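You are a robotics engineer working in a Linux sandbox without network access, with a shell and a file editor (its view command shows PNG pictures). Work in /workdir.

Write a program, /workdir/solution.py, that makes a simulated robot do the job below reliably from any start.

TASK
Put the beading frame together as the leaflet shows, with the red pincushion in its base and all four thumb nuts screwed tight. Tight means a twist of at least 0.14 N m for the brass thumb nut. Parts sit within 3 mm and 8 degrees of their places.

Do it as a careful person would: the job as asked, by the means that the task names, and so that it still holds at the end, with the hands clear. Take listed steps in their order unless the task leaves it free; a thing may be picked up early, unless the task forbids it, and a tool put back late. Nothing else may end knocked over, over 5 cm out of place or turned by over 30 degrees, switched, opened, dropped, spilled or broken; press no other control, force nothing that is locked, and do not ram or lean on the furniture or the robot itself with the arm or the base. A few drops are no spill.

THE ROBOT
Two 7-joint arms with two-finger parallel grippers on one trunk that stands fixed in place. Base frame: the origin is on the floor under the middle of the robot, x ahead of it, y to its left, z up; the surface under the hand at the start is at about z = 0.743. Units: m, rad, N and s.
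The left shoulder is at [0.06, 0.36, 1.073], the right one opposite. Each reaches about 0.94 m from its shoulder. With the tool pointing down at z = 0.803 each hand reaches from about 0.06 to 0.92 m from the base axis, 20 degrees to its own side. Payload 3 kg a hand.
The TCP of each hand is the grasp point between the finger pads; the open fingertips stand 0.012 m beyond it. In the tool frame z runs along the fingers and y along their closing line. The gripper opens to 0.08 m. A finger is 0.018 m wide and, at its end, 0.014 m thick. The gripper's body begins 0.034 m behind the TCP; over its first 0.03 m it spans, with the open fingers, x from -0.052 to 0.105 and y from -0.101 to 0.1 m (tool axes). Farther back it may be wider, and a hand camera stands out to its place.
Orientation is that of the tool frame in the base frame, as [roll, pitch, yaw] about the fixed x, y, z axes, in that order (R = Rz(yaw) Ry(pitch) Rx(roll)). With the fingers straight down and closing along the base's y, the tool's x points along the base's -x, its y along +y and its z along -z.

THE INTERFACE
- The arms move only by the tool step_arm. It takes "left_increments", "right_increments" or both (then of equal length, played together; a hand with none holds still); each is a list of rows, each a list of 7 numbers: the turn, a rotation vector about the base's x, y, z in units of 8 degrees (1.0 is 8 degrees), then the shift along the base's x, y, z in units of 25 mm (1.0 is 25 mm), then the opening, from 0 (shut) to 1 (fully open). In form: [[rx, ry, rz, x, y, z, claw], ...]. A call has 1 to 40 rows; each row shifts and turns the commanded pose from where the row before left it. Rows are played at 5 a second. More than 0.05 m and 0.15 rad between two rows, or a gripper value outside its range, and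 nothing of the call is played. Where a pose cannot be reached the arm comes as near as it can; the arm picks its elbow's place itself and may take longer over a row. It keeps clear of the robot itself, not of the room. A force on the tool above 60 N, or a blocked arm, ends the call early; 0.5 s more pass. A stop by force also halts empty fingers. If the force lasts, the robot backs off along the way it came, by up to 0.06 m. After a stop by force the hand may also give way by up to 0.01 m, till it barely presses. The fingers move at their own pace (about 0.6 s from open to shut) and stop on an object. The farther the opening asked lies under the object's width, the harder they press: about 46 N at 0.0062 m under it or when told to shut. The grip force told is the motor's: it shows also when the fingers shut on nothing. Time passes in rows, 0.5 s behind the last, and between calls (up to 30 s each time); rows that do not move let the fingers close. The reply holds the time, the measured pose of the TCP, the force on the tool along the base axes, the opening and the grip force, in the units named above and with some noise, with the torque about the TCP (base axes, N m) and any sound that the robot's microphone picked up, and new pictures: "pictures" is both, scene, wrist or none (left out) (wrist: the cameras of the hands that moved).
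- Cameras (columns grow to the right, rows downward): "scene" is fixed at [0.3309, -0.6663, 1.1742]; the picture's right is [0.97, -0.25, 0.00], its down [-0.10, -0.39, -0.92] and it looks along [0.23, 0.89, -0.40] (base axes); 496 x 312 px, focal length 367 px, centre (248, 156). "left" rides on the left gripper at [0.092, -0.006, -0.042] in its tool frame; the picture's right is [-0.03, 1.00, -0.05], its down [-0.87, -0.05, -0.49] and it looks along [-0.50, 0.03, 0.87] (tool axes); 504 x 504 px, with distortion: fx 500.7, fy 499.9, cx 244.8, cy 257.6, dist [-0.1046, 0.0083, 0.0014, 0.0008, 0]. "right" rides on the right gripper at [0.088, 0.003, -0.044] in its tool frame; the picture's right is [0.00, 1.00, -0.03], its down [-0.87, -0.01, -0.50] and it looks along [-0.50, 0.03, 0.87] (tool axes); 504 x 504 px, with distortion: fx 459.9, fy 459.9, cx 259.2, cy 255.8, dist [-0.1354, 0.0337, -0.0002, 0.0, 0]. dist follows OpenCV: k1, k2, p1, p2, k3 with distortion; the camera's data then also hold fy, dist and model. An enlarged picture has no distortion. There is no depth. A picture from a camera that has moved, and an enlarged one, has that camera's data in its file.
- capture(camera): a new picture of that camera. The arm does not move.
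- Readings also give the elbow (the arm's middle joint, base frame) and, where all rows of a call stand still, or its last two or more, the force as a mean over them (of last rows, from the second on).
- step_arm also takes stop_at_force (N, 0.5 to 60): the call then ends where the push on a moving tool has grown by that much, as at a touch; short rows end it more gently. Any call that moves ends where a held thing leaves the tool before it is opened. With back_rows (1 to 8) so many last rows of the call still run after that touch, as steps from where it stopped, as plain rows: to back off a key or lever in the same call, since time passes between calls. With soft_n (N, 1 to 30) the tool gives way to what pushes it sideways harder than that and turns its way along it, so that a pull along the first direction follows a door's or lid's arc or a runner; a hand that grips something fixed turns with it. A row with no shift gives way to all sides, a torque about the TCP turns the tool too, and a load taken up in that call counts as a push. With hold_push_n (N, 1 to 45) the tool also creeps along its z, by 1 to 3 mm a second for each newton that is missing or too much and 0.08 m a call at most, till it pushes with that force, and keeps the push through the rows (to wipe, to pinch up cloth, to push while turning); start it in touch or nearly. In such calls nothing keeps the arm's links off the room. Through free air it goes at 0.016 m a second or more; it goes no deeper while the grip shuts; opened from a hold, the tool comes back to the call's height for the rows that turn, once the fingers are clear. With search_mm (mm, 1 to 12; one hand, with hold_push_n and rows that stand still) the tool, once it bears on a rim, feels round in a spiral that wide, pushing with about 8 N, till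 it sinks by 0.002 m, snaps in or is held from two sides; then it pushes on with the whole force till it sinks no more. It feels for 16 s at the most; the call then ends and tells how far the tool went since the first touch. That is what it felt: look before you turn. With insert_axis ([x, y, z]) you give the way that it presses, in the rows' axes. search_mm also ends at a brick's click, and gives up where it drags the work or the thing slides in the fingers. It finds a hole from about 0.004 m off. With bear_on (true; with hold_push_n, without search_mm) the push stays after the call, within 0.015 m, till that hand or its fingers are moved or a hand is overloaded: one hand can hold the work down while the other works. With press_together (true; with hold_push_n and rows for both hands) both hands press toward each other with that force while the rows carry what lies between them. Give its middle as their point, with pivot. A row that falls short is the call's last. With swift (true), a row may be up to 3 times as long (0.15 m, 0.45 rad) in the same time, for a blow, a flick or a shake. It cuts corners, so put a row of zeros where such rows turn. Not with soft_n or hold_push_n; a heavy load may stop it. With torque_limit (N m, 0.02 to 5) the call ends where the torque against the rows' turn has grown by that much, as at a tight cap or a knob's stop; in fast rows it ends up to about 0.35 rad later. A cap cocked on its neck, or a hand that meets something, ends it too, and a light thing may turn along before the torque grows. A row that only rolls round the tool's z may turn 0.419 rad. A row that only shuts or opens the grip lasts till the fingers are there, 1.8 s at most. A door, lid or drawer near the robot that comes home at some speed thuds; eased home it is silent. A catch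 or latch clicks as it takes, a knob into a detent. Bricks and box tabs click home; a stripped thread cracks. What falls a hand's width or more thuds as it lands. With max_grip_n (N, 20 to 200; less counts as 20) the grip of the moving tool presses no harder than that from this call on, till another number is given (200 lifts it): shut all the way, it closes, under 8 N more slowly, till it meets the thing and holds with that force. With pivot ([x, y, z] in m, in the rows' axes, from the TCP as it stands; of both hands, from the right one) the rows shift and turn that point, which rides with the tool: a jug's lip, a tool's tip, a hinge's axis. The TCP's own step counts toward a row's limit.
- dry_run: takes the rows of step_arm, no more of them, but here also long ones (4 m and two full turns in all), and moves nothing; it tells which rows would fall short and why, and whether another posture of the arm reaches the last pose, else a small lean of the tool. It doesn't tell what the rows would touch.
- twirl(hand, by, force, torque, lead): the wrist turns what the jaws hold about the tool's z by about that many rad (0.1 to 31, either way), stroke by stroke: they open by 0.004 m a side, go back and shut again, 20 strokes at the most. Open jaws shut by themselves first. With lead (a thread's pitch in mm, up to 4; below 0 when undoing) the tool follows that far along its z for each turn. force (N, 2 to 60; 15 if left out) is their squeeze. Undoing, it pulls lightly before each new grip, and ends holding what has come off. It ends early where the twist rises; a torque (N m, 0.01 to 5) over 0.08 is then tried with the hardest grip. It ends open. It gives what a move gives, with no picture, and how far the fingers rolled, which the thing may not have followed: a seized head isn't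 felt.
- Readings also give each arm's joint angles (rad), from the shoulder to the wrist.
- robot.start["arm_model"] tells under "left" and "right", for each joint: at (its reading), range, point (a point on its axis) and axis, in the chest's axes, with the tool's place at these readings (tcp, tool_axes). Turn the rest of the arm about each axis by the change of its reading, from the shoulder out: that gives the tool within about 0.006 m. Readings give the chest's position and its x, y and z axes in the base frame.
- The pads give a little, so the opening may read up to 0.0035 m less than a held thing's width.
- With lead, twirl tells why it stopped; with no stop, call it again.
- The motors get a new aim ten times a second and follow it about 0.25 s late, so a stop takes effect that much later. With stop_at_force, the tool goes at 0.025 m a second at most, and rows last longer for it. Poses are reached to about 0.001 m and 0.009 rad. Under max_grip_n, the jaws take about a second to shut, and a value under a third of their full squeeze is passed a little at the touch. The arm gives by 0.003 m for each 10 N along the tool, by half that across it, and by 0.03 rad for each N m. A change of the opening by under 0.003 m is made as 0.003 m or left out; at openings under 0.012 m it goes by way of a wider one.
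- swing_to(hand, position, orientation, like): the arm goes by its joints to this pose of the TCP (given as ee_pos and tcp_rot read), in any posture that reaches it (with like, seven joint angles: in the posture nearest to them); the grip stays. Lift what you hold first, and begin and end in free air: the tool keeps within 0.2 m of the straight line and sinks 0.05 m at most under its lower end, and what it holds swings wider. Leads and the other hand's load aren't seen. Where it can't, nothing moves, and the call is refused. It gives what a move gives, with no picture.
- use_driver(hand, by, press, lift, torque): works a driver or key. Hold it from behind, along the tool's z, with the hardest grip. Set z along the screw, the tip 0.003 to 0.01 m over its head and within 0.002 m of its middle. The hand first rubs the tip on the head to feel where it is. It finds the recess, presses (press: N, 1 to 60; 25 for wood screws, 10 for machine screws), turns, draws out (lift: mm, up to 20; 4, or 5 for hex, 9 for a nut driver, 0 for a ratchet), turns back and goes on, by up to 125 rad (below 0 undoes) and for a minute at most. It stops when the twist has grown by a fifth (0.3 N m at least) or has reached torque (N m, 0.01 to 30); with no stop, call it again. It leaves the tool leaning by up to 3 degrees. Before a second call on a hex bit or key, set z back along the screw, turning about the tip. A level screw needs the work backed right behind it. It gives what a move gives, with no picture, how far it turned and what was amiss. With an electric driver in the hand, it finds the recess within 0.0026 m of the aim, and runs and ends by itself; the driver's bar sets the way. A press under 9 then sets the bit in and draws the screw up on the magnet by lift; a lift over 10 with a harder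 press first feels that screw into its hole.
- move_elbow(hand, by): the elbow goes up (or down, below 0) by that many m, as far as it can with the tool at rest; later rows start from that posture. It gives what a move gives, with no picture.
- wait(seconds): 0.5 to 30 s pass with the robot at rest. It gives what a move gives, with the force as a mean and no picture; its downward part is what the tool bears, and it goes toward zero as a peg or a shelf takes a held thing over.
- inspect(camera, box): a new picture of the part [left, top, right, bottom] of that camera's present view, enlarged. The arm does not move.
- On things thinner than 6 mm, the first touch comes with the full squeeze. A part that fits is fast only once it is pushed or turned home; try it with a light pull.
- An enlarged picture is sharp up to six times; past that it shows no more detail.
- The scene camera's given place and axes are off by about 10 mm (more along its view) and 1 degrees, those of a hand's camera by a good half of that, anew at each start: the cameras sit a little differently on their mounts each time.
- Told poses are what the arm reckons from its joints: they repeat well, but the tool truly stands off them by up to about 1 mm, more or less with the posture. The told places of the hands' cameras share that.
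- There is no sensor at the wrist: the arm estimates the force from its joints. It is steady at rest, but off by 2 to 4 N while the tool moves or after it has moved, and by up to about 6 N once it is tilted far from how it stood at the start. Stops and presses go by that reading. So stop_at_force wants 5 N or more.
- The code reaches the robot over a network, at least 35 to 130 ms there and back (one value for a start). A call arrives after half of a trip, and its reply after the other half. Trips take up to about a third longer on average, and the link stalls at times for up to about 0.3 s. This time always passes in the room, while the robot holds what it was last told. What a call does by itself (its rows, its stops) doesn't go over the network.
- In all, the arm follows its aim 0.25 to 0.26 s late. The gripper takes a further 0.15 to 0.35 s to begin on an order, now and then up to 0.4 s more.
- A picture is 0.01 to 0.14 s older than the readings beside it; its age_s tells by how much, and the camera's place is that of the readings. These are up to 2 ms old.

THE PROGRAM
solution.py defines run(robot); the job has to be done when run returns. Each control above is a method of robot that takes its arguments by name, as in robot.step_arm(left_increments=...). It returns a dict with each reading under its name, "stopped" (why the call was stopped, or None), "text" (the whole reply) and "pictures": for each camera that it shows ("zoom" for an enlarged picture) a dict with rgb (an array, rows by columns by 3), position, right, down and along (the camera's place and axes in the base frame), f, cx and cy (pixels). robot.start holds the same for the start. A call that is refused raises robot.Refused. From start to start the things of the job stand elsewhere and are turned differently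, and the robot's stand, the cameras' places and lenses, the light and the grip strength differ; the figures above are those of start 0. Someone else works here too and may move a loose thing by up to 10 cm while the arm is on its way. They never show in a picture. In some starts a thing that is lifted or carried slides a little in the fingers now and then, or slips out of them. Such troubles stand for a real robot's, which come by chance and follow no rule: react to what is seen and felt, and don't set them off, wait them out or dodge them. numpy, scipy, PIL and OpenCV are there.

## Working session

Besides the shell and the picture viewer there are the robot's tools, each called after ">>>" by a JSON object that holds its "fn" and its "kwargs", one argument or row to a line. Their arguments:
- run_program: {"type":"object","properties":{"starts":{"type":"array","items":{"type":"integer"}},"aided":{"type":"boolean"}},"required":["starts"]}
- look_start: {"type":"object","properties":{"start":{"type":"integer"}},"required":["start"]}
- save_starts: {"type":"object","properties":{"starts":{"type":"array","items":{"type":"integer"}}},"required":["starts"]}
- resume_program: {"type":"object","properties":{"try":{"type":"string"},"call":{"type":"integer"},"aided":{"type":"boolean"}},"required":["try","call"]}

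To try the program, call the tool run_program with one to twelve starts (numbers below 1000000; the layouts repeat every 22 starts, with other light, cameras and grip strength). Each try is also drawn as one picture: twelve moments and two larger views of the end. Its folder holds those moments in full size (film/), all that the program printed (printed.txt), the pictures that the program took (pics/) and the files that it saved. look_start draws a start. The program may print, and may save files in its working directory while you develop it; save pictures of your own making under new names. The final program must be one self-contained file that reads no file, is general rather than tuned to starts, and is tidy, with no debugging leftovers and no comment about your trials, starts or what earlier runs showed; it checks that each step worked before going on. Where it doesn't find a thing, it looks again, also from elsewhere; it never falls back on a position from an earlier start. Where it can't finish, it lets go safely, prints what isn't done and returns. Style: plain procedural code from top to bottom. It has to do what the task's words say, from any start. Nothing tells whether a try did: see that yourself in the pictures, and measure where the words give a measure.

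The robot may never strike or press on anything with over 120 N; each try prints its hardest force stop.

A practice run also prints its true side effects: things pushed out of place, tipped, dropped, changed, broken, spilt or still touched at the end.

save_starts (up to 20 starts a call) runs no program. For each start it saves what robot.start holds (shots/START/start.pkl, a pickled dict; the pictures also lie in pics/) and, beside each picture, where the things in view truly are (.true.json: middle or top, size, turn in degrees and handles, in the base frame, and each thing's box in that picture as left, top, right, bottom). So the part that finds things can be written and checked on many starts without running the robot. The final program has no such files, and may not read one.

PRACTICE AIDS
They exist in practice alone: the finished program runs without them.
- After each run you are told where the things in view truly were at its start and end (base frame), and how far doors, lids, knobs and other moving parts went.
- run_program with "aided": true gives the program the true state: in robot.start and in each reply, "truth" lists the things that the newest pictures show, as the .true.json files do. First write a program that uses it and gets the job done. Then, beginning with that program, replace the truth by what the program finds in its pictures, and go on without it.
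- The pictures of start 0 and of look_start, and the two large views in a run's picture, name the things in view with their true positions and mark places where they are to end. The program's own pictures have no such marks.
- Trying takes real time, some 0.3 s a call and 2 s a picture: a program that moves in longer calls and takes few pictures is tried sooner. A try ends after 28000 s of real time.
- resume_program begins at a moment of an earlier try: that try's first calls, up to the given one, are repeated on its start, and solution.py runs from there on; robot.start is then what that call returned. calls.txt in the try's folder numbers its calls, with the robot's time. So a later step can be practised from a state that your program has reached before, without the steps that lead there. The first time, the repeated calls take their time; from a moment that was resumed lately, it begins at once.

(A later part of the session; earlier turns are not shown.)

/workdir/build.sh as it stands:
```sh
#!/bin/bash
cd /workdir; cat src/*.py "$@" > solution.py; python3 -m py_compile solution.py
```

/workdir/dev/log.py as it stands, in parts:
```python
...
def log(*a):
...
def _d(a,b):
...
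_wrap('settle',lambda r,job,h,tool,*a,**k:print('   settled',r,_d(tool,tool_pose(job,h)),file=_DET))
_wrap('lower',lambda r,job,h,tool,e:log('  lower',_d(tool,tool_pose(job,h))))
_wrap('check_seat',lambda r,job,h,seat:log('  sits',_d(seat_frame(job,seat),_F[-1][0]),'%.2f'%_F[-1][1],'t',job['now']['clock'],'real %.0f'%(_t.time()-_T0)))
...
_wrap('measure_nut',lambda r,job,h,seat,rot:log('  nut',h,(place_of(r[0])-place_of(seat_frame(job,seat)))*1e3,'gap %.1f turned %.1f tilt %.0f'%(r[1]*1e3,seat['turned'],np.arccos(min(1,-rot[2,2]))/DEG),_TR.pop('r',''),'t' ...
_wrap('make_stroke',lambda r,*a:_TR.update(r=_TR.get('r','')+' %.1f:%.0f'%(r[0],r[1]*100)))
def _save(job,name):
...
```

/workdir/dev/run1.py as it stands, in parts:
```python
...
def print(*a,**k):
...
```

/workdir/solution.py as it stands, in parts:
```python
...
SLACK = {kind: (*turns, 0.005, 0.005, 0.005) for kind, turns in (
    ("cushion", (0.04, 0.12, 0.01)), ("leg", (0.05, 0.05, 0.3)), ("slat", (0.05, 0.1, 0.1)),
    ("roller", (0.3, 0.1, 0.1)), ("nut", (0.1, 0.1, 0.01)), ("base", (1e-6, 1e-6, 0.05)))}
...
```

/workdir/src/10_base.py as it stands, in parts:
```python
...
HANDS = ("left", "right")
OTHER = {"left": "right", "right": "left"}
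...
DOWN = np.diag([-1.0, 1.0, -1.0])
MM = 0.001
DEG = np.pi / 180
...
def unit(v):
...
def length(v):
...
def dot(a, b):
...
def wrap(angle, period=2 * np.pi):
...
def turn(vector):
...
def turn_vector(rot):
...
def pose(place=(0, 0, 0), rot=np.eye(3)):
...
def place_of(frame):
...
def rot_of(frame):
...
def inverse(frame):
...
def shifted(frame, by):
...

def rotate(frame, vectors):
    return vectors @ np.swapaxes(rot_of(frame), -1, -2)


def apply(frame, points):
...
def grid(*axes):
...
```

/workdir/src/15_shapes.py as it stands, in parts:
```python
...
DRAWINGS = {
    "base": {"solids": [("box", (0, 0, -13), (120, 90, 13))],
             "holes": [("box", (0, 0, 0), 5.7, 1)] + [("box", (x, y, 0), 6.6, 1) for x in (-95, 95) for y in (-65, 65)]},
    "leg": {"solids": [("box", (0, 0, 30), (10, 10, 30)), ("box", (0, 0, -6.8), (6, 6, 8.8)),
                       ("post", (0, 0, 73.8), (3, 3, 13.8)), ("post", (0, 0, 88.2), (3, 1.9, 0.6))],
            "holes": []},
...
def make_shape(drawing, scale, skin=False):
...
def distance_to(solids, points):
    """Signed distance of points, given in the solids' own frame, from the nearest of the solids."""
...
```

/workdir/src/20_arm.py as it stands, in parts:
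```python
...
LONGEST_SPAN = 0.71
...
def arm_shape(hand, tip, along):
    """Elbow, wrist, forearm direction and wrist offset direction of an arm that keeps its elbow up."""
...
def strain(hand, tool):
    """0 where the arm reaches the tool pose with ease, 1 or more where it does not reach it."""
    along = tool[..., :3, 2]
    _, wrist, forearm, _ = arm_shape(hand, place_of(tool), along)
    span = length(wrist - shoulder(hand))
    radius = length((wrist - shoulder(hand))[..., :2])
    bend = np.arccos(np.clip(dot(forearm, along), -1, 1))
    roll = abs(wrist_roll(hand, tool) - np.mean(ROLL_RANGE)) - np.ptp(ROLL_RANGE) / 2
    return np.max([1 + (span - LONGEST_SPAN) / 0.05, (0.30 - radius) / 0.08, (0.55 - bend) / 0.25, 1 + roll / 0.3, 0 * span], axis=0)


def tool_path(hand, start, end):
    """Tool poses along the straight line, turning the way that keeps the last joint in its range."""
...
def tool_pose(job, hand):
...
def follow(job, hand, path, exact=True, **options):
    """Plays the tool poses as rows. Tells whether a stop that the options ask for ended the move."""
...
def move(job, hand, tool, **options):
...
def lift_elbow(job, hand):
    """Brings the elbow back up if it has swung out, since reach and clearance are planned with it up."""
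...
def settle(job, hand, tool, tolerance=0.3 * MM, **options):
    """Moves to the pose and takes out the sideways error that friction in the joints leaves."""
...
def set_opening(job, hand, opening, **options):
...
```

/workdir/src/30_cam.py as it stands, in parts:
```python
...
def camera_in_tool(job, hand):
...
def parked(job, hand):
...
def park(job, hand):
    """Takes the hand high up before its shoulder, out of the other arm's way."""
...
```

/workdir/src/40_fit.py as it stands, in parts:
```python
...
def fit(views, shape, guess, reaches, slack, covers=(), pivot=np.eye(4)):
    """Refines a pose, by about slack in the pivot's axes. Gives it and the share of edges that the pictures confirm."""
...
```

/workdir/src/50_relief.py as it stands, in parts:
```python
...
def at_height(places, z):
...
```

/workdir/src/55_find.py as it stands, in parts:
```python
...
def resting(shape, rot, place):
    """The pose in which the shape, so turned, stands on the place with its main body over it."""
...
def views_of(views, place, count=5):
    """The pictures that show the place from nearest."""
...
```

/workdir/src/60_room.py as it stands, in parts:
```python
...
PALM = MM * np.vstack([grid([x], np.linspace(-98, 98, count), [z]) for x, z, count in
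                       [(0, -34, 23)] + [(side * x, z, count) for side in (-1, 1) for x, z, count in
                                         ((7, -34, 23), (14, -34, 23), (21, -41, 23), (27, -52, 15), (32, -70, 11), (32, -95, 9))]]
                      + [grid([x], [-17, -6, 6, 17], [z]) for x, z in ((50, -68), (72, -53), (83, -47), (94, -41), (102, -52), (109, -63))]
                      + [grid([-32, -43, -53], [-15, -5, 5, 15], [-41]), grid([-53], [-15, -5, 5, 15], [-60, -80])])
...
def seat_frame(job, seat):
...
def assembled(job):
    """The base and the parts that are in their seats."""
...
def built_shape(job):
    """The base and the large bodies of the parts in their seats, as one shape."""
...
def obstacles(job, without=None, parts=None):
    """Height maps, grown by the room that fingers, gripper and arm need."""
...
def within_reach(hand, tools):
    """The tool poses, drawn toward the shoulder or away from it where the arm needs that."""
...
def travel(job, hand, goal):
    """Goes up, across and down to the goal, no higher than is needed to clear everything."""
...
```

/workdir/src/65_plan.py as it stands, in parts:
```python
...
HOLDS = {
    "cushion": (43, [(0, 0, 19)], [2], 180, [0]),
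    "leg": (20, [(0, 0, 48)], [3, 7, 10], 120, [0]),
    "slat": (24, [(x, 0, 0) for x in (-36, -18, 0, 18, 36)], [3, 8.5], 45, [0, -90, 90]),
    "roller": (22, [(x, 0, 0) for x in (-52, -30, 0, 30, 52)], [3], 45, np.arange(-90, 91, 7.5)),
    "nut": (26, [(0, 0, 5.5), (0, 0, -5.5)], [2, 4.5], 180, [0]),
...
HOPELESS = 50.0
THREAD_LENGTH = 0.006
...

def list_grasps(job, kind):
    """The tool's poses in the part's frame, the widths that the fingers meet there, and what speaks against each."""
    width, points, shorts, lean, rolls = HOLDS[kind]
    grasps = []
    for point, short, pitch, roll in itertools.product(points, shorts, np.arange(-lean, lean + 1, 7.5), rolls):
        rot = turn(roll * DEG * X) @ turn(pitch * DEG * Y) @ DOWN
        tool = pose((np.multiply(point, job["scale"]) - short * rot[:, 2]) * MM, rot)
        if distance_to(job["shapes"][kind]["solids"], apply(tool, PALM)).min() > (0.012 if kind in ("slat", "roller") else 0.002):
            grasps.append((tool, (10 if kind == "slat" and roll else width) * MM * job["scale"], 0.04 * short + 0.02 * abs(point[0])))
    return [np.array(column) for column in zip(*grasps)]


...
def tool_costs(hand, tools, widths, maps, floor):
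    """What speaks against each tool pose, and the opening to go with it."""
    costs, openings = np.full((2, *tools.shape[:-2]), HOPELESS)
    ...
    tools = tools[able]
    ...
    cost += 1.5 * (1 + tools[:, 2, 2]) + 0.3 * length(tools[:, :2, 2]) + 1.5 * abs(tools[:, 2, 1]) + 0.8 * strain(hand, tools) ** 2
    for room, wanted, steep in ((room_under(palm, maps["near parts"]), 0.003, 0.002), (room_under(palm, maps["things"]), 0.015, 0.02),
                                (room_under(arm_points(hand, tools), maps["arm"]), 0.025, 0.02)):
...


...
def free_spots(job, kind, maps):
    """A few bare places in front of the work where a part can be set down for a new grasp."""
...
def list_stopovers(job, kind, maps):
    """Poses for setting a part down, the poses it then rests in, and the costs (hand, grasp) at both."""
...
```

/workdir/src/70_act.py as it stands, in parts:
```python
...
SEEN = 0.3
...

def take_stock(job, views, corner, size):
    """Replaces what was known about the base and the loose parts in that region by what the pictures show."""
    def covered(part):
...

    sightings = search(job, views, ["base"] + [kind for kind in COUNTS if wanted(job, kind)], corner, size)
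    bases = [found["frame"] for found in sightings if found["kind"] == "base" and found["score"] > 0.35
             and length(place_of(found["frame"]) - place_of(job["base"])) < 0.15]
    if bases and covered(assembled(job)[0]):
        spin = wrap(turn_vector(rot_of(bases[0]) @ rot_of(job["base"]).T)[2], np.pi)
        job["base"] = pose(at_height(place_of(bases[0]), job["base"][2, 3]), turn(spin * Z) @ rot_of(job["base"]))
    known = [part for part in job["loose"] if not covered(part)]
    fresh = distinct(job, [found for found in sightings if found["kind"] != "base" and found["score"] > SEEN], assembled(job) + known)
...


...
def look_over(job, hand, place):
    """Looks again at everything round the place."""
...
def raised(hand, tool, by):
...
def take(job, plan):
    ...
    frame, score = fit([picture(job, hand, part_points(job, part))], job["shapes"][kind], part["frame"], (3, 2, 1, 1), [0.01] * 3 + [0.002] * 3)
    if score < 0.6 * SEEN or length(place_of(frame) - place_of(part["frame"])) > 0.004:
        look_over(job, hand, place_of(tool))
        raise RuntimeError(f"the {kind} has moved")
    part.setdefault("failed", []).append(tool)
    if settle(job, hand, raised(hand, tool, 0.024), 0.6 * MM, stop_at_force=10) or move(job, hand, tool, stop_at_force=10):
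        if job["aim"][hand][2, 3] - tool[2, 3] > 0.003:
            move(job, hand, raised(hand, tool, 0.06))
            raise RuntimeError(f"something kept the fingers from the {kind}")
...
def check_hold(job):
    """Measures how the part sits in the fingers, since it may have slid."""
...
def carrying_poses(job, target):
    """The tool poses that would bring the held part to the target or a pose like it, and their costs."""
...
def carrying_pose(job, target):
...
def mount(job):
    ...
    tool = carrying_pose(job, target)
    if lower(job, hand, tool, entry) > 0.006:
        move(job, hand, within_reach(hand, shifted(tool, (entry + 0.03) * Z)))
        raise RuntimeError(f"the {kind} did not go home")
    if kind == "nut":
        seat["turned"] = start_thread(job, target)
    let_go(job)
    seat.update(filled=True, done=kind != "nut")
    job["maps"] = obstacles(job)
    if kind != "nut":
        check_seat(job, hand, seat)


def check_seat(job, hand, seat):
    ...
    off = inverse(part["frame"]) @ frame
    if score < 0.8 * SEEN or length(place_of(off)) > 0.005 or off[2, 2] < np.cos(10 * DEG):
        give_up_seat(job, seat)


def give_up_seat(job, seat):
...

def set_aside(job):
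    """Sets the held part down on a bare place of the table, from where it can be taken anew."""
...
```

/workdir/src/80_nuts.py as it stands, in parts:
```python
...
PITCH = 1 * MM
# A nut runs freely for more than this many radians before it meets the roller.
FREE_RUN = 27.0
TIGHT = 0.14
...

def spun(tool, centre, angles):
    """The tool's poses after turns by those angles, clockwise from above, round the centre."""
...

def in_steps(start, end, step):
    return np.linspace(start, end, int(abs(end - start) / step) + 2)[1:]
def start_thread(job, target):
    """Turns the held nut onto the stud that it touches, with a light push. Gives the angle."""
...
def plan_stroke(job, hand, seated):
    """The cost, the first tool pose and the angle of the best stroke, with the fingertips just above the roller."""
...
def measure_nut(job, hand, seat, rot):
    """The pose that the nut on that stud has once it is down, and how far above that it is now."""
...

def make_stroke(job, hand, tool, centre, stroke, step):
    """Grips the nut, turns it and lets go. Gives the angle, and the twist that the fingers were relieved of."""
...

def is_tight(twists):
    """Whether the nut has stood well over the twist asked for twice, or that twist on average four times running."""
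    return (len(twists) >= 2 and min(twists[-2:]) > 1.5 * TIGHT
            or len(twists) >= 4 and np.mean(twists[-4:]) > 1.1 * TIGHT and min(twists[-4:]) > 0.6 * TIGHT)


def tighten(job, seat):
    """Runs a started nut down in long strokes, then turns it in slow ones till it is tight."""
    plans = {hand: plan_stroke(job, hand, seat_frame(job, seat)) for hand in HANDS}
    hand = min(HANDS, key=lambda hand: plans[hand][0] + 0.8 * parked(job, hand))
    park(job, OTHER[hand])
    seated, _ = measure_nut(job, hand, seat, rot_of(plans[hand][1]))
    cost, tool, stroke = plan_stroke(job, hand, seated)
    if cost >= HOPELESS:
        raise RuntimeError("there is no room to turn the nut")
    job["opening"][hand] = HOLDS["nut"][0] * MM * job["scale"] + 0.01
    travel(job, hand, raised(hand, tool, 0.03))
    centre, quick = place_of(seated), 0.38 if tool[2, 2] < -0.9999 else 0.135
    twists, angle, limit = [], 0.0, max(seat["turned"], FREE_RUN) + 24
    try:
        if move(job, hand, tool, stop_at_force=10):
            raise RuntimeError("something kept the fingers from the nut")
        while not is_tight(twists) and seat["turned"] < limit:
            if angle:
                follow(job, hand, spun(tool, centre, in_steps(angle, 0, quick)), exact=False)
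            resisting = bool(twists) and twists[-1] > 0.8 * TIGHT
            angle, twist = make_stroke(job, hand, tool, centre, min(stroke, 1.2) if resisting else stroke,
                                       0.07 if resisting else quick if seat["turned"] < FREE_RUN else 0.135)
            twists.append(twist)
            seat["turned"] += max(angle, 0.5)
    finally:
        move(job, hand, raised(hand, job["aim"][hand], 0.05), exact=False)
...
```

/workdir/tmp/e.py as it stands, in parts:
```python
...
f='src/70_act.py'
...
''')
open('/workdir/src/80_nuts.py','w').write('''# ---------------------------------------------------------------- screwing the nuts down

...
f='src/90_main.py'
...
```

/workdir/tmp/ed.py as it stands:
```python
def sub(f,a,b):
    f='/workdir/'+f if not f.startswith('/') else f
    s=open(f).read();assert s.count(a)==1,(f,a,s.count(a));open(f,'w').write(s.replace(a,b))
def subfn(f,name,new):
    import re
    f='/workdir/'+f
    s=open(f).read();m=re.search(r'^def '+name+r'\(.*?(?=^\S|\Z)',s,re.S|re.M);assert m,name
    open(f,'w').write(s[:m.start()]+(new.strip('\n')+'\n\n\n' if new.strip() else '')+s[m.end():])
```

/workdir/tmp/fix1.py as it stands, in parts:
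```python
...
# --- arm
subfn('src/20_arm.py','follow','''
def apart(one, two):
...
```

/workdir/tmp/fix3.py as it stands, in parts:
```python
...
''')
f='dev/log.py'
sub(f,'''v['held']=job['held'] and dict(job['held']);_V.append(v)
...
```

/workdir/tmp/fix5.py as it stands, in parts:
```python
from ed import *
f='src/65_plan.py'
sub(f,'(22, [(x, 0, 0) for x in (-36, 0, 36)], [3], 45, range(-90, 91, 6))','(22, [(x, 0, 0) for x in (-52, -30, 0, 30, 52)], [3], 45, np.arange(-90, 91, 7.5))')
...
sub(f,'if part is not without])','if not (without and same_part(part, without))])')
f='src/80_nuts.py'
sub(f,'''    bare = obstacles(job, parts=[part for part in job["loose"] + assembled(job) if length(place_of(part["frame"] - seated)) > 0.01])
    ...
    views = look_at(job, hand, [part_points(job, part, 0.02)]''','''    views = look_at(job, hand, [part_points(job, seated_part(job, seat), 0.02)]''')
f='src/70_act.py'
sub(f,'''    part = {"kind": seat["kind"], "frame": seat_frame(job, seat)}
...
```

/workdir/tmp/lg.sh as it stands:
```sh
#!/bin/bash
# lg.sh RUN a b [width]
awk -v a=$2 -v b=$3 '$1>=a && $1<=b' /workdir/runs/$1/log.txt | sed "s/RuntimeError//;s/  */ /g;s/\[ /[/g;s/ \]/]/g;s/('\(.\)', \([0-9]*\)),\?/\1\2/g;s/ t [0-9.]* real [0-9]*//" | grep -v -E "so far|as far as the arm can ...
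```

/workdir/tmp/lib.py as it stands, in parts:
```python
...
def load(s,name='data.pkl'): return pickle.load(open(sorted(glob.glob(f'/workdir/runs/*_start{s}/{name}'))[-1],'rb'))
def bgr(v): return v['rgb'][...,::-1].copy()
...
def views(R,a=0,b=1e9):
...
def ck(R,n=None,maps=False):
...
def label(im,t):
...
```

```bash
cd /workdir/tmp && cat > g1.py <<'E'
from lib import *
def blind(job,kind,grasp,hand='left'):
    camera=grasp@camera_in_tool(job,hand)
    rays=np.multiply.outer(np.arange(0.01,0.12,0.005),unit(grid(np.linspace(-.45,.45,13),np.linspace(-.4,.3,5),[1])))
    return (distance_to(job['shapes'][kind]['solids'],apply(camera,rays))<0.002).any(0).mean()
for R in sorted(glob.glob('/workdir/runs/02[1]_*')+glob.glob('/workdir/runs/017_*')):
    o=[]
    for p in sorted(glob.glob(R+'/ck*.pkl'),key=lambda p:int(p.split('ck')[-1][:-4])):
        job=pickle.load(open(p,'rb'));h=job['held']
        if h and h['kind'] in('slat','roller'):
            job['shapes']={h['kind']:make_shape(DRAWINGS[h['kind']],job['scale'])};o.append('%s%.2f'%(h['kind'][0],blind(job,h['kind'],inverse(h['frame']),h['hand'])))
    print(R[-11:],*o)
job=ck('021_start4')
for kind in('slat','roller'):
  for x in(-52,-36,-18,0,18,36):
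    print(kind,x,*['%.2f'%blind(job,kind,pose(np.array([x,0,0])*MM-.005*(r:=turn(p*DEG*Y)@DOWN)[:,2],r)) for p in np.arange(-45,31,7.5)])
E
python g1.py
```

```text
/017_start1
017_start15
/017_start2
/017_start3
/017_start5 s0.54 s0.54 r0.51 r0.52
/017_start6
/017_start8
/017_start9 s0.51 s0.58 r0.48 r0.48
/021_start1 s0.37 s0.37 r0.46 r0.35
021_start10 s0.46 s0.57 r0.74 r0.37
021_start15 s0.54 s0.54 s0.52 s0.54 r0.42 r0.42
021_start21
/021_start4 s0.34 s0.32 s0.32 s0.34
/021_start6 s0.46 s0.46 r0.60 r0.38
/021_start7
slat -52 0.00 0.00 0.00 0.00 0.08 0.08 0.08 0.08 0.08 0.08 0.08
slat -36 0.00 0.00 0.00 0.11 0.15 0.20 0.17 0.17 0.15 0.17 0.17
slat -18 0.00 0.00 0.17 0.32 0.42 0.35 0.40 0.35 0.34 0.32 0.28
slat 0 0.00 0.00 0.57 0.97 0.85 0.69 0.55 0.48 0.43 0.40 0.35
slat 18 0.00 0.00 1.00 1.00 0.85 0.69 0.55 0.48 0.43 0.40 0.35
slat 36 0.00 0.00 1.00 1.00 0.85 0.69 0.55 0.48 0.43 0.40 0.35
roller -52 0.02 0.00 0.14 0.26 0.37 0.32 0.26 0.31 0.29 0.29 0.25
roller -36 0.02 0.00 0.40 0.68 0.78 0.63 0.52 0.45 0.43 0.38 0.32
roller -18 0.02 0.05 1.00 1.00 0.85 0.63 0.52 0.45 0.42 0.37 0.32
roller 0 0.02 0.11 1.00 1.00 0.82 0.62 0.51 0.45 0.42 0.35 0.32
roller 18 0.02 0.32 1.00 1.00 0.80 0.62 0.49 0.45 0.42 0.35 0.32
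roller 36 0.02 0.32 1.00 1.00 0.80 0.62 0.49 0.45 0.42 0.35 0.32
```

```bash
cd /workdir/tmp && ./lg.sh 021_start4 400 600 | head -24; cat > g2.py <<'E'
from lib import *
job=ck('021_start4');print(inverse(job['held']['frame']))
V=[v for v in views('021_start4',400,600).values() if v['held'] and v['held']['kind']=='slat'][:6]
cv2.imwrite('a.png',np.vstack([np.hstack([label(cv2.resize(bgr(v),(200,200)),v['n']) for v in V]),np.hstack([cv2.resize(np.uint8(bgr(v)*(.3+.7*v['open'][...,None])),(200,200)) for v in V])]))
E
python g2.py
```

```text
417 stock [755.8 -21.7 772.7] 0.9344 [s73 r78 r76 n76 n76 n75 n69]
417 TROUBLE ('the place for the slat is not where it was')
441 stock [755.8 -21.7 772.7] 0.9344 [s73 r78 r76 n76 n76 n75 n69]
441 TROUBLE ('the place for the slat is not where it was')
441 TROUBLE ('the slat cannot be brought there as it is held')
441 TROUBLE ('the slat cannot be brought there as it is held')
441 TROUBLE ('the slat cannot be brought there as it is held')
441 TROUBLE ('the slat cannot be brought there as it is held')
441 TROUBLE ('the slat cannot be brought there as it is held')
441 TROUBLE ('the slat cannot be brought there as it is held')
441 s held")
441 peak MB 293 cpu 78
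[[ 0.852 -0.    -0.523  0.001]
 [-0.    -1.    -0.    -0.   ]
 [-0.523  0.    -0.852  0.003]
 [ 0.     0.     0.     1.   ]]
```

View /workdir/tmp/a.png

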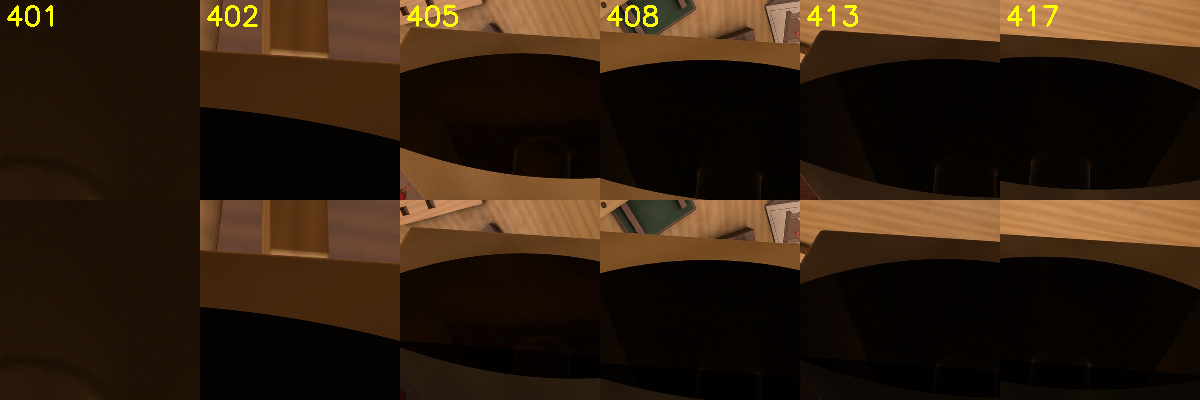

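```bash
cd /workdir/tmp && cp -r ../src src_021 && python - <<'E'
from ed import *
# ---- planning
subfn('src/65_plan.py','list_grasps','''
def blinded(job, kind, grasp):
    """The share of the hand camera's view that a part covers when it is held so."""
    camera, solids = grasp @ camera_in_tool(job, "left"), job["shapes"][kind]["solids"]
    rays = np.multiply.outer(np.arange(0.02, 0.12, 0.005), unit(grid(np.linspace(-0.45, 0.45, 13), np.linspace(-0.4, 0.3, 5), [1])))
    return 1.0 if distance_to(solids, place_of(camera)) < 0.025 else (distance_to(solids, apply(camera, rays)) < 0.002).any(0).mean()


def list_grasps(job, kind):
    """The tool's poses in the part's frame, the widths that the fingers meet there, and what speaks against each."""
    width, points, shorts, lean, rolls = HOLDS[kind]
    grasps = []
    for point, short, pitch, roll in itertools.product(points, shorts, np.arange(-lean, lean + 1, 7.5), rolls):
        rot = turn(roll * DEG * X) @ turn(pitch * DEG * Y) @ DOWN
        tool = pose((np.multiply(point, job["scale"]) - short * rot[:, 2]) * MM, rot)
        room = distance_to(job["shapes"][kind]["solids"], apply(tool, PALM)).min()
        if room > (0.012 if kind in ("slat", "roller") else 0.002) and (blind := blinded(job, kind, tool)) < 0.75:
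            grasps.append((tool, (10 if kind == "slat" and roll else width) * MM * job["scale"],
                           0.04 * short + 0.02 * abs(point[0]) + 5 * max(blind - 0.55, 0)))
    return [np.array(column) for column in zip(*grasps)]
''')
sub('src/65_plan.py','''    for room, wanted, steep in (''','''    cost += 9 * np.maximum(0.77 + tools[:, 2, 2], 0)
    for room, wanted, steep in (''')
# ---- acting
sub('src/70_act.py','''    bases = [found["frame"] for found in sightings if found["kind"] == "base" and found["score"] > 0.35
             and length(place_of(found["frame"]) - place_of(job["base"])) < 0.15]
    if bases and covered(assembled(job)[0]):
        spin = wrap(turn_vector(rot_of(bases[0]) @ rot_of(job["base"]).T)[2], np.pi)
        job["base"] = pose(at_height(place_of(bases[0]), job["base"][2, 3]), turn(spin * Z) @ rot_of(job["base"]))
''','''    if covered(assembled(job)[0]):
        locate_base(job, views, [found["frame"] for found in sightings if found["kind"] == "base" and covered(found)][:3])
''')
sub('src/70_act.py','''def take_stock(''','''def locate_base(job, views, guesses):
    """Takes the base to be at that one of the guesses where the pictures show it best, with what is on it."""
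    shape = built_shape(job)
    frame, score = max((fit(views_of(views, place_of(guess)), shape, guess, (8, 6, 4, 3, 2, 2), SLACK["base"])
                        for guess in [job["base"]] + guesses if length(place_of(guess - job["base"])) < 0.2), key=lambda found: found[1])
    if score > 1.2 * SEEN:
        spin = wrap(turn_vector(rot_of(frame) @ rot_of(job["base"]).T)[2], np.pi)
        job["base"] = pose(at_height(place_of(frame), job["base"][2, 3]), turn(spin * Z) @ rot_of(job["base"]))


def take_stock(''')
subfn('src/70_act.py','let_go','''
def back_off(job, hand, path):
    """Leaves a contact, in which the arm's aim may have come to differ from its pose."""
    follow(job, hand, path, exact=False)
    job["aim"][hand] = tool_pose(job, hand)


def let_go(job, hand, kind):
    job.update(held=None, maps=obstacles(job))
    set_opening(job, hand, HOLDS[kind][0] * MM * job["scale"] + 0.009, exact=False)
    back_off(job, hand, [raised(hand, job["aim"][hand], by) for by in (0, 0.008, 0.02, 0.04, 0.06)])
''')
subfn('src/70_act.py','lower','''
def lower(job, tool, target, entry):
    """Lowers the held part till it bears. If it stops at its way in, tries it turned a little, then feels for the way."""
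    hand = job["held"]["hand"]
    for aim in spun(tool, place_of(target), (0, 0.014, -0.014, 0)):
        if not settle(job, hand, shifted(aim, (entry + 0.004) * Z), stop_at_force=8):
            move(job, hand, shifted(aim, -0.01 * Z), stop_at_force=8)
        if not entry or not entry - 0.005 < job["aim"][hand][2, 3] - tool[2, 3] < entry + 0.008:
            break
        move(job, hand, shifted(job["aim"][hand], 0.007 * Z))
    if entry and 0.005 < job["aim"][hand][2, 3] - tool[2, 3] < entry + 0.015:
        follow(job, hand, [job["aim"][hand]] * 4, hold_push_n=8, search_mm=4 + job["held"]["tries"], insert_axis=[0, 0, -1])
    return tool_pose(job, hand)[2, 3] - tool[2, 3] < 0.006
''')
sub('src/70_act.py','''    if lower(job, hand, tool, entry) > 0.006:
        move(job, hand, within_reach(hand, shifted(tool, (entry + 0.03) * Z)))
        raise RuntimeError(f"the {kind} did not go home")
    if kind == "nut":
        seat["turned"] = start_thread(job, target)
    let_go(job)
    seat.update(filled=True, done=kind != "nut")
    job["maps"] = obstacles(job)
''','''    if not lower(job, tool, target, entry):
        back_off(job, hand, tool_path(hand, job["aim"][hand], within_reach(hand, shifted(tool, (entry + 0.03) * Z))))
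        raise RuntimeError(f"the {kind} did not go home")
    seat.update(filled=True, done=kind != "nut", turned=0.0, doubts=0)
    try:
        if kind == "nut":
            seat["turned"] = start_thread(job, target)
    finally:
        let_go(job, hand, kind)
''')
sub('src/70_act.py','''off[2, 2] < np.cos(10 * DEG):
''','''off[2, 2] < np.cos(10 * DEG):
        job["loose"].append({"kind": part["kind"], "frame": frame, "score": SEEN})
''')
subfn('src/70_act.py','set_aside','''
def spare_stopover(job):
    """A pose in which the held part can be set down however it sits in the fingers, and the pose it may rest in."""
    held, shape = job["held"], job["shapes"][job["held"]["kind"]]
    options = [(down, rest, -rest[2, 2]) for down, rest, *_ in list_stopovers(job, held["kind"], job["maps"])]
    for spot, heading, lean in itertools.product(free_spots(job, held["kind"], job["maps"]), range(0, 360, 45), range(-30, 31, 10)):
        down = resting(shape, turn(heading * DEG * Z) @ turn(lean * DEG * Y) @ DOWN @ rot_of(held["frame"]), spot)
        options.append((down, down, 6 + 200 * (down[2, 3] - job["table"])))
    if not options:
        raise RuntimeError(f"there is no bare place for the {held['kind']}")
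    return min(options, key=lambda option: carrying_poses(job, option[0])[1].min() + option[2])[:2]


def set_aside(job):
    """Sets the held part down on a bare place of the table, from where it can be taken anew."""
    held = job["held"]
    hand, kind = held["hand"], held["kind"]
    if not held["stopover"] or carrying_poses(job, held["stopover"][0])[1].min() >= HOPELESS:
        held["stopover"] = spare_stopover(job)
    down, rest = held["stopover"]
    travel(job, hand, shifted(carrying_pose(job, down), 0.035 * Z))
    check_hold(job)
    move(job, hand, shifted(carrying_pose(job, down), 0.02 * Z))
    move(job, hand, shifted(job["aim"][hand], -0.026 * Z), stop_at_force=7)
    job["loose"].append({"kind": kind, "frame": rest, "score": 0.6})
    let_go(job, hand, kind)
''')
# ---- nuts
s=open('/workdir/src/80_nuts.py').read()
i,j=s.index('def spun'),s.index('def in_steps');spun=s[i:j];open('/workdir/src/80_nuts.py','w').write(s[:i]+s[j:])
sub('src/10_base.py','def rotate(',spun.replace("The tool's poses","The frame's poses").replace('tool','frame')+'def rotate(')
sub('src/80_nuts.py','FREE_RUN = 27.0','FREE_RUN = 29.0')
subfn('src/80_nuts.py','make_stroke','''
def make_stroke(job, hand, tool, path, grip, torque_limit):
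    """Grips the nut, turns it and lets go. Gives the angle, and the twist that the fingers were relieved of."""
    opening, width = job["opening"][hand], HOLDS["nut"][0] * MM * job["scale"]
    settle(job, hand, tool, 0.7 * MM)
    try:
        set_opening(job, hand, 0.0, max_grip_n=grip)
        if abs(job["now"][hand + "_grip_width"] - width) > 0.005:
            raise RuntimeError("the fingers did not close on the nut as they should")
        stopped = follow(job, hand, path, torque_limit=torque_limit)
        twist = job["now"][hand + "_torque"][2]
    finally:
        set_opening(job, hand, opening, exact=False)
    angle = wrap(-turn_vector(rot_of(job["aim"][hand]) @ rot_of(tool).T)[2] - 2.5) + 2.5
    return angle, torque_limit if stopped else twist - job["now"][hand + "_torque"][2]
''')
subfn('src/80_nuts.py','is_tight','''
def is_tight(twists):
    """Whether the nut has stood well over the twist asked for three times running, or that twist on average for long."""
    return len(twists) >= 3 and min(twists[-3:]) > 1.4 * TIGHT or len(twists) >= 12 and np.mean(twists[-6:]) > TIGHT


def screw_down(job, hand, seat, tool, centre, stroke):
    """Long strokes with a light grip, which slips before the loose base turns, and short firm ones that try the twist."""
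    quick, limit = 0.38 if tool[2, 2] < -0.9999 else 0.135, max(seat["turned"], FREE_RUN) + 40
    twists, angle, firm = [], 0.0, seat["turned"] > FREE_RUN
    while not is_tight(twists) and seat["turned"] < limit:
        if angle > 0.3:
            follow(job, hand, spun(job["aim"][hand], centre, -in_steps(0, angle, quick)), exact=False)
            lift_elbow(job, hand)
        if firm:
            angle, twist = make_stroke(job, hand, tool, spun(tool, centre, in_steps(0, 0.14, 0.036)), 200, 0.45)
            twists = twists + [twist] if max(twists[-1:] + [twist]) > 0.55 * TIGHT else []
        else:
            free = seat["turned"] < FREE_RUN
            angle, _ = make_stroke(job, hand, shifted(tool, 0.8 * PITCH * Z * free),
                                   spun(tool, centre, in_steps(0, stroke, quick if free else 0.135)), 20, 0.45 if free else 0.3)
        seat["turned"] += max(angle, 0.5)
        firm = bool(twists) or not firm and seat["turned"] > FREE_RUN
    return is_tight(twists)
''')
subfn('src/80_nuts.py','tighten','''
def tighten(job, seat):
    """Screws a started nut down and makes sure that it is down and tight."""
    plans = {hand: plan_stroke(job, hand, seat_frame(job, seat)) for hand in HANDS}
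    hand = min(HANDS, key=lambda hand: plans[hand][0] + 0.8 * parked(job, hand))
    park(job, OTHER[hand])
    seated, _ = measure_nut(job, hand, seat, rot_of(plans[hand][1]))
    cost, tool, stroke = plan_stroke(job, hand, seated)
    if cost >= HOPELESS:
        raise RuntimeError("there is no room to turn the nut")
    job["opening"][hand] = HOLDS["nut"][0] * MM * job["scale"] + 0.01
    travel(job, hand, raised(hand, tool, 0.03))
    try:
        if move(job, hand, tool, stop_at_force=10):
            raise RuntimeError("something kept the fingers from the nut")
        tight = screw_down(job, hand, seat, tool, place_of(seated), stroke)
    finally:
        move(job, hand, raised(hand, job["aim"][hand], 0.05), exact=False)
    gap = measure_nut(job, hand, seat, rot_of(job["aim"][hand]))[1]
    if gap > 0.7 * THREAD_LENGTH and not tight:
        seat["turned"] = 0.0
    if gap > 0.002 or not tight:
        raise RuntimeError("the nut is not down and tight")
    seat["done"] = True
''')
sub('src/80_nuts.py','''> 0.004:
        give_up_seat(job, seat)
''','''> 0.004:
        seat["doubts"] += 1
        if seat["doubts"] > 1:
            give_up_seat(job, seat)
        look_over(job, hand, place_of(job["base"]))
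        raise RuntimeError("the nut is not to be seen on its stud")
''')
E
cd ..; cat tmp/p1.py; time python tmp/p1.py 7 15 21 6 10 4 2>&1 | cut -c1-400
```

```text
exec(open('/workdir/tmp/lib.py').read())
def prep(S):
    D,job=data(S);L=pickle.load(open(f'tmp/L{S}.pkl','rb'))
    job['loose']=[p for k in COUNTS for p in [p for p in L if p['kind']==k][:COUNTS[k]]]
    for n,c,vs in D['near']:
        if n=='nut':
            p=min(job['loose'],key=lambda p:length(middle_of(job,p)-c));p['frame']=examine(job,vs,'nut',p['frame'])[0];p['ok']=1
    for p in job['loose']:
        if p['kind']=='nut' and 'ok' not in p: p['frame']=pose(place_of(p['frame']))
        p['frame']=levelled(job,p['kind'],p['frame'])
    job['seats']=list_seats(job['scale']);job['held']=None
    if os.path.exists(f'tmp/M{S}.pkl'): job['things']=pickle.load(open(f'tmp/M{S}.pkl','rb'))
    else: map_things(job,D['survey']);pickle.dump(job['things'],open(f'tmp/M{S}.pkl','wb'))
    job['grasps']={k:list_grasps(job,k) for k in COUNTS};job['maps']=obstacles(job)
    return D,job
def one(S):
    D,job=prep(S);o=f'{S}:';t=time.time()
    for it in range(5):
        P=plan_clearing(job)
        if not P: break
        o+=' (clear %s%s %.1f)'%(P['part']['kind'][0],P['hand'][0],P['cost']);P['part']['frame']=P['stopover'][1];job['maps']=obstacles(job)
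    for k in COUNTS:
        for it in range(12):
            seats=[s for s in job['seats'] if s['kind']==k and not s['filled']]
            if not seats: break
            try: P=plan_next(job,[p for p in job['loose'] if p['kind']==k],seats)
            except RuntimeError as e: o+=f' [{e}]';break
            o+=' %s%s%.1f/%.0f'%(k[0],P['hand'][0].upper(),P['cost'],np.arccos(min(1,-P['tool'][2,2]))/DEG)
            P['part'].get('seat',{}).update(filled=False)
            if P['stopover']: o+='>';P['part']['frame']=P['stopover'][1]
            else: P['seat']['filled']=True;job['loose']=[p for p in job['loose'] if p is not P['part']]
            job['maps']=obstacles(job)
    return o+f' {time.time()-t:.0f}s\n'
if __name__=='__main__':
    import multiprocessing as M
    cv2.setNumThreads(1)
    print(''.join(M.Pool(2).map(one,list(map(int,sys.argv[1:])))))
7: (clear sl 5.5) cR1.2/23 lR1.8/22 lR2.3/38 lR7.3/15> lL4.0/30 lR0.8/14 sR1.0/8 sL8.5/8> sL1.5/8 rL2.7/8 rR5.2/27 rL4.5/11 nR0.5/8 nL0.5/8 nR1.5/7 nR7.4/23> nL3.3/30 42s
15: cL0.4/15 lL0.6/0 lL0.6/0 lR0.6/0 lL0.7/7 sL0.8/8 sL0.5/8 rL0.4/8 rL0.4/8 nR0.5/8 nL0.5/8 nL0.9/15 nL2.9/43 12s
21: cL0.2/0 lL0.8/15 lL1.0/30 lR0.7/8 lR0.7/7 sL0.3/1 sL0.4/1 rL0.6/0 rL0.3/0 nR0.3/0 nL0.4/0 nL0.4/0 nR8.5/30> nL3.4/45 25s
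6: cR0.3/8 lR0.9/1 lL0.9/15 lR0.8/0 lR0.8/0 sL0.6/8 sL0.4/8 rL0.5/7 rL0.4/8 nR0.3/0 nL0.4/0 nR0.5/8 nR3.5/40 11s
10: (clear nl 3.1) cL0.3/8 lR0.9/15 lL0.9/15 lR0.8/0 lL1.6/37 sL0.4/13 sL0.5/8 rL0.9/8 rL0.5/15 nL0.5/8 nL0.5/8 nR0.6/8 nR1.7/9 25s
4: cR0.3/8 lR0.7/7 lL2.2/22 lR0.7/7 lR0.6/0 sL1.6/15 sL0.7/8 rL2.1/21 rL0.3/0 nR0.3/0 nR0.6/8 nR0.7/8 nR2.8/30 10s

real	1m16.548s
user	2m25.194s
sys	0m2.671s
```

```bash
cd /workdir/tmp && cat > g3.py <<'E'
from lib import *
A=[]
for R in sorted(glob.glob('/workdir/runs/021_*')):
    F=open(R+'/views.seq','rb')
    while F.peek(1):
        v=pickle.load(F)
        if v['n']<100: continue
        T=v['tool'];h=v['hand'];al=T[:3,2];e,w,f,o=arm_shape(h,place_of(T),al)
        q5=np.arccos(-dot(unit(al-dot(al,f)*f),unit(Z-f[2]*f)));J=v['joints']
        A.append((q5/DEG,np.arccos(dot(al,f))/DEG,np.arccos(-al[2])/DEG,length(J[3][1]-e)*1e3,length(J[5][1]-w)*1e3,int(R.split('start')[1]),v['n']))
A=np.array(A);np.set_printoptions(precision=0)
for lo,hi in((0,10),(10,20),(20,30),(30,45),(45,60),(60,80),(80,181)):
    B=A[(A[:,0]>=lo)&(A[:,0]<hi)]
    if len(B): print(lo,len(B),np.percentile(B[:,3],[50,90,100]),np.percentile(B[:,4],[50,90,100]))
print(A[(A[:,0]>55)|(A[:,4]>30)])
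E
python g3.py
```

```text
0 717 [ 43.  96. 177.] [13. 26. 48.]
10 93 [ 30.  95. 122.] [10. 25. 44.]
20 39 [ 41.  97. 112.] [14. 26. 30.]
30 39 [ 40.  93. 103.] [12. 24. 39.]
45 9 [ 58. 104. 108.] [ 9. 19. 39.]
80 2 [31. 32. 32.] [8. 8. 8.]
[[  0.  44.   1. 109.  31.   1. 169.]
 [  0.  49.   0. 107.  30.   1. 232.]
 [  0.  37.   0. 108.  33.   1. 238.]
 [  1.  39.   1. 104.  33.   1. 297.]
 [  1.  38.   1. 107.  33.   1. 302.]
 [  1.  36.   1. 101.  32.   1. 307.]
 [  6.  37.   8. 136.  38.   1. 407.]
 [  4.  37.   8. 123.  36.   1. 462.]
 [  2.  35.   7. 102.  32.   1. 507.]
 [  2.  35.   7. 106.  33.   1. 514.]
 [ 10.  43.   7. 100.  31.   1. 526.]
 [  0.  38.   8. 101.  30.  10. 104.]
 [  2.  37.   8. 108.  33.  10. 107.]
 [  1.  37.   7. 106.  33.  10. 115.]
 [ 13.  38.  15. 102.  32.  15. 117.]
 [ 16.  43.  15. 122.  36.  15. 170.]
 [  0.  40.   0. 101.  30.  15. 260.]
 [  0.  43.   0. 109.  32.  15. 314.]
 [  0.  31.   0. 122.  40.  15. 319.]
 [  0.  32.   0. 106.  35.  15. 328.]
 [  0.  38.   0. 106.  32.  15. 338.]
 [  9.  41.   7. 102.  32.  15. 433.]
 [  0.  50.  15. 133.  35.  15. 483.]
 [  1.  37.  27. 104.  32.  15. 509.]
 [  1.  37.  27. 104.  32.  15. 510.]
 [  4.  37.  27. 101.  32.  15. 530.]
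 [  4.  37.  27. 101.  32.  15. 531.]
 [  0.  39.   8.  98.  30.  15. 577.]
 [  0.  39.   8. 131.  38.  15. 583.]
 [ 14.  24.  27. 114.  37.  15. 586.]
 [ 14.  24.  27. 114.  37.  15. 587.]
 [  3.  42.   8. 110.  30.  15. 595.]
 [  0.  47.   0. 133.  35.  15. 616.]
 [  4.  41.   8. 144.  38.  15. 631.]
 [  4.  41.   8. 144.  39.  15. 642.]
 [ 11.  43.   8. 107.  31.  15. 656.]
 [  3.  39.   7. 114.  34.  15. 683.]
 [  3.  39.   7. 177.  48.  15. 689.]
 [ 44.  33.  28. 102.  39.  15. 731.]
 [ 45.  34.  28. 103.  39.  15. 739.]
 [ 55.  47.  38.  42.   8.  15. 780.]
 [  0.  50.   0. 105.  30.  21. 438.]
 [  0.  42.   0. 105.  30.  21. 565.]
 [  1.  37.   8.  98.  30.   4. 120.]
 [  5.  18.  30.  77.  36.   4. 201.]
 [ 12.  20.  30.  90.  44.   4. 209.]
 [149.  49.  75.  31.   8.   6. 568.]
 [145.  42.  75.  32.   8.   6. 573.]
 [ 32.  30.  25.  86.  34.   7. 134.]
 [ 29.  35.  25.  78.  30.   7. 137.]]
```

```bash
cd /workdir/tmp && python - <<'E'
from ed import *
sub('src/20_arm.py','''    return np.max([1 + (span - LONGEST_SPAN) / 0.05, (0.30 - radius) / 0.08, (0.55 - bend) / 0.25, 1 + roll / 0.3, 0 * span], axis=0)''',
'''    twist = np.arccos(np.clip(dot(unit(np.cross(forearm, along)), unit(np.cross(Z, forearm))), -1, 1))
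    return np.max([1 + (span - LONGEST_SPAN) / 0.05, (0.30 - radius) / 0.08, (0.55 - bend) / 0.25,
                   (twist - 0.9) / 0.6, 1 + roll / 0.3, 0 * span], axis=0)''')
E
cd ..; time python tmp/p1.py 7 15 21 6 10 4 0 2 5 9 18 20 2>&1 | cut -c1-400
```

```text
7: (clear sl 5.5) cR1.2/23 lR1.8/22 lR2.4/38 lR7.3/15> lL4.0/30 lR0.8/14 sR1.0/8 sL8.5/8> sL1.5/8 rL2.7/8 rR5.2/27 rL4.5/11 nR0.5/8 nL0.5/8 nR1.5/7 nR7.4/23> nL3.3/30 33s
15: cL0.4/15 lL0.6/0 lL0.6/0 lR0.6/0 lL0.7/7 sL0.8/8 sL0.5/8 rL0.4/8 rL0.4/8 nR0.5/8 nL0.5/8 nL0.9/15 nL3.5/43 10s
21: cL0.2/0 lL0.8/15 lL1.0/30 lR0.7/8 lR0.7/7 sL0.3/1 sL0.4/1 rL0.6/0 rL0.3/0 nR0.3/0 nL0.4/0 nL0.4/0 nR9.0/30> nL3.8/45 29s
6: cR0.3/8 lR0.9/1 lL0.9/15 lR0.8/0 lR0.8/0 sL0.6/8 sL0.4/8 rL0.5/7 rL0.4/8 nR0.3/0 nL0.4/0 nR0.5/8 nR6.7/2> nL3.9/45 28s
10: (clear nl 3.1) cL0.3/8 lR0.9/15 lL0.9/15 lR0.8/0 lL1.6/37 sL0.4/13 sL0.5/8 rL0.9/8 rL0.5/15 nL0.5/8 nL0.5/8 nR0.6/8 nR1.8/9 20s
4: cR0.3/8 lR0.7/7 lL2.2/22 lR0.7/7 lR0.6/0 sL1.6/15 sL0.7/8 rL2.1/21 rL0.3/0 nR0.3/0 nR0.6/8 nR0.6/7 nR2.8/30 9s
0: cR0.4/0 lL0.6/0 lR0.6/0 lL0.6/0 lR0.6/0 sL0.5/8 sL0.9/8 rL0.4/8 rL0.4/8 nR0.3/0 nL0.3/0 nR0.5/8 nL0.5/8 11s
2: cR0.4/15 lR0.8/0 lL0.9/30 lR0.8/0 lR0.8/0 sL0.8/8 sR1.3/15 rL0.5/8 rL0.4/8 nR0.3/0 nL0.4/0 nR0.4/0 nR0.5/8 10s
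5: cL0.6/23 lR0.9/15 lL0.9/15 lR0.8/0 lR0.8/0 sL0.3/0 sL0.5/0 rL0.2/0 rL0.3/1 nL0.3/0 nL0.4/0 nR0.4/0 nR0.6/8 11s
9: cL1.1/23 lL0.7/1 lL0.6/1 lL0.6/1 lL0.7/7 sL1.0/8 sL1.2/8 rL0.5/15 rL0.4/8 nL0.3/0 nL0.3/0 nL0.5/8 nL1.2/23 9s
18: cL0.3/8 lR0.8/15 lL1.0/30 lR1.0/8 lR0.7/7 sL0.3/1 sL3.3/1 rL0.3/0 rL0.3/0 nL0.3/0 nR0.4/0 nR0.5/0 nR0.8/8 10s
20: cL0.2/0 lR1.4/15 lL1.0/30 lR0.8/0 lR1.4/8 sL0.4/7 sL0.4/8 rL0.4/3 rL0.6/15 nR0.5/8 nL0.5/8 nR1.0/15 nR2.9/38 8s

real	2m2.013s
user	3m48.516s
sys	0m3.429s
```

```bash
cd /workdir && python - <<'E'
import sys;sys.path.insert(0,'tmp')
from ed import *
sub('dev/log.py',"lambda r,job,h,tool,e:log('  lower',_d(tool,tool_pose(job,h)))","lambda r,job,tool,t,e:log('  lower',_d(tool,tool_pose(job,job['held']['hand'])))")
sub('dev/log.py',"' %.1f:%.0f'%(r[0],r[1]*100)","(' L%.1f:%.0f'%(r[0],r[1]*100) if a[4]==20 else ' %.0f'%(r[1]*100))")
E
./build.sh dev/log.py dev/run1.py && python -m pyflakes solution.py 2>/dev/null | head; python -c "import ast;ast.parse(open('/workdir/solution.py').read())"; rm -rf runs/017_*/ck* runs/01[2-6]_*/pics
```

```text
(no output)
```

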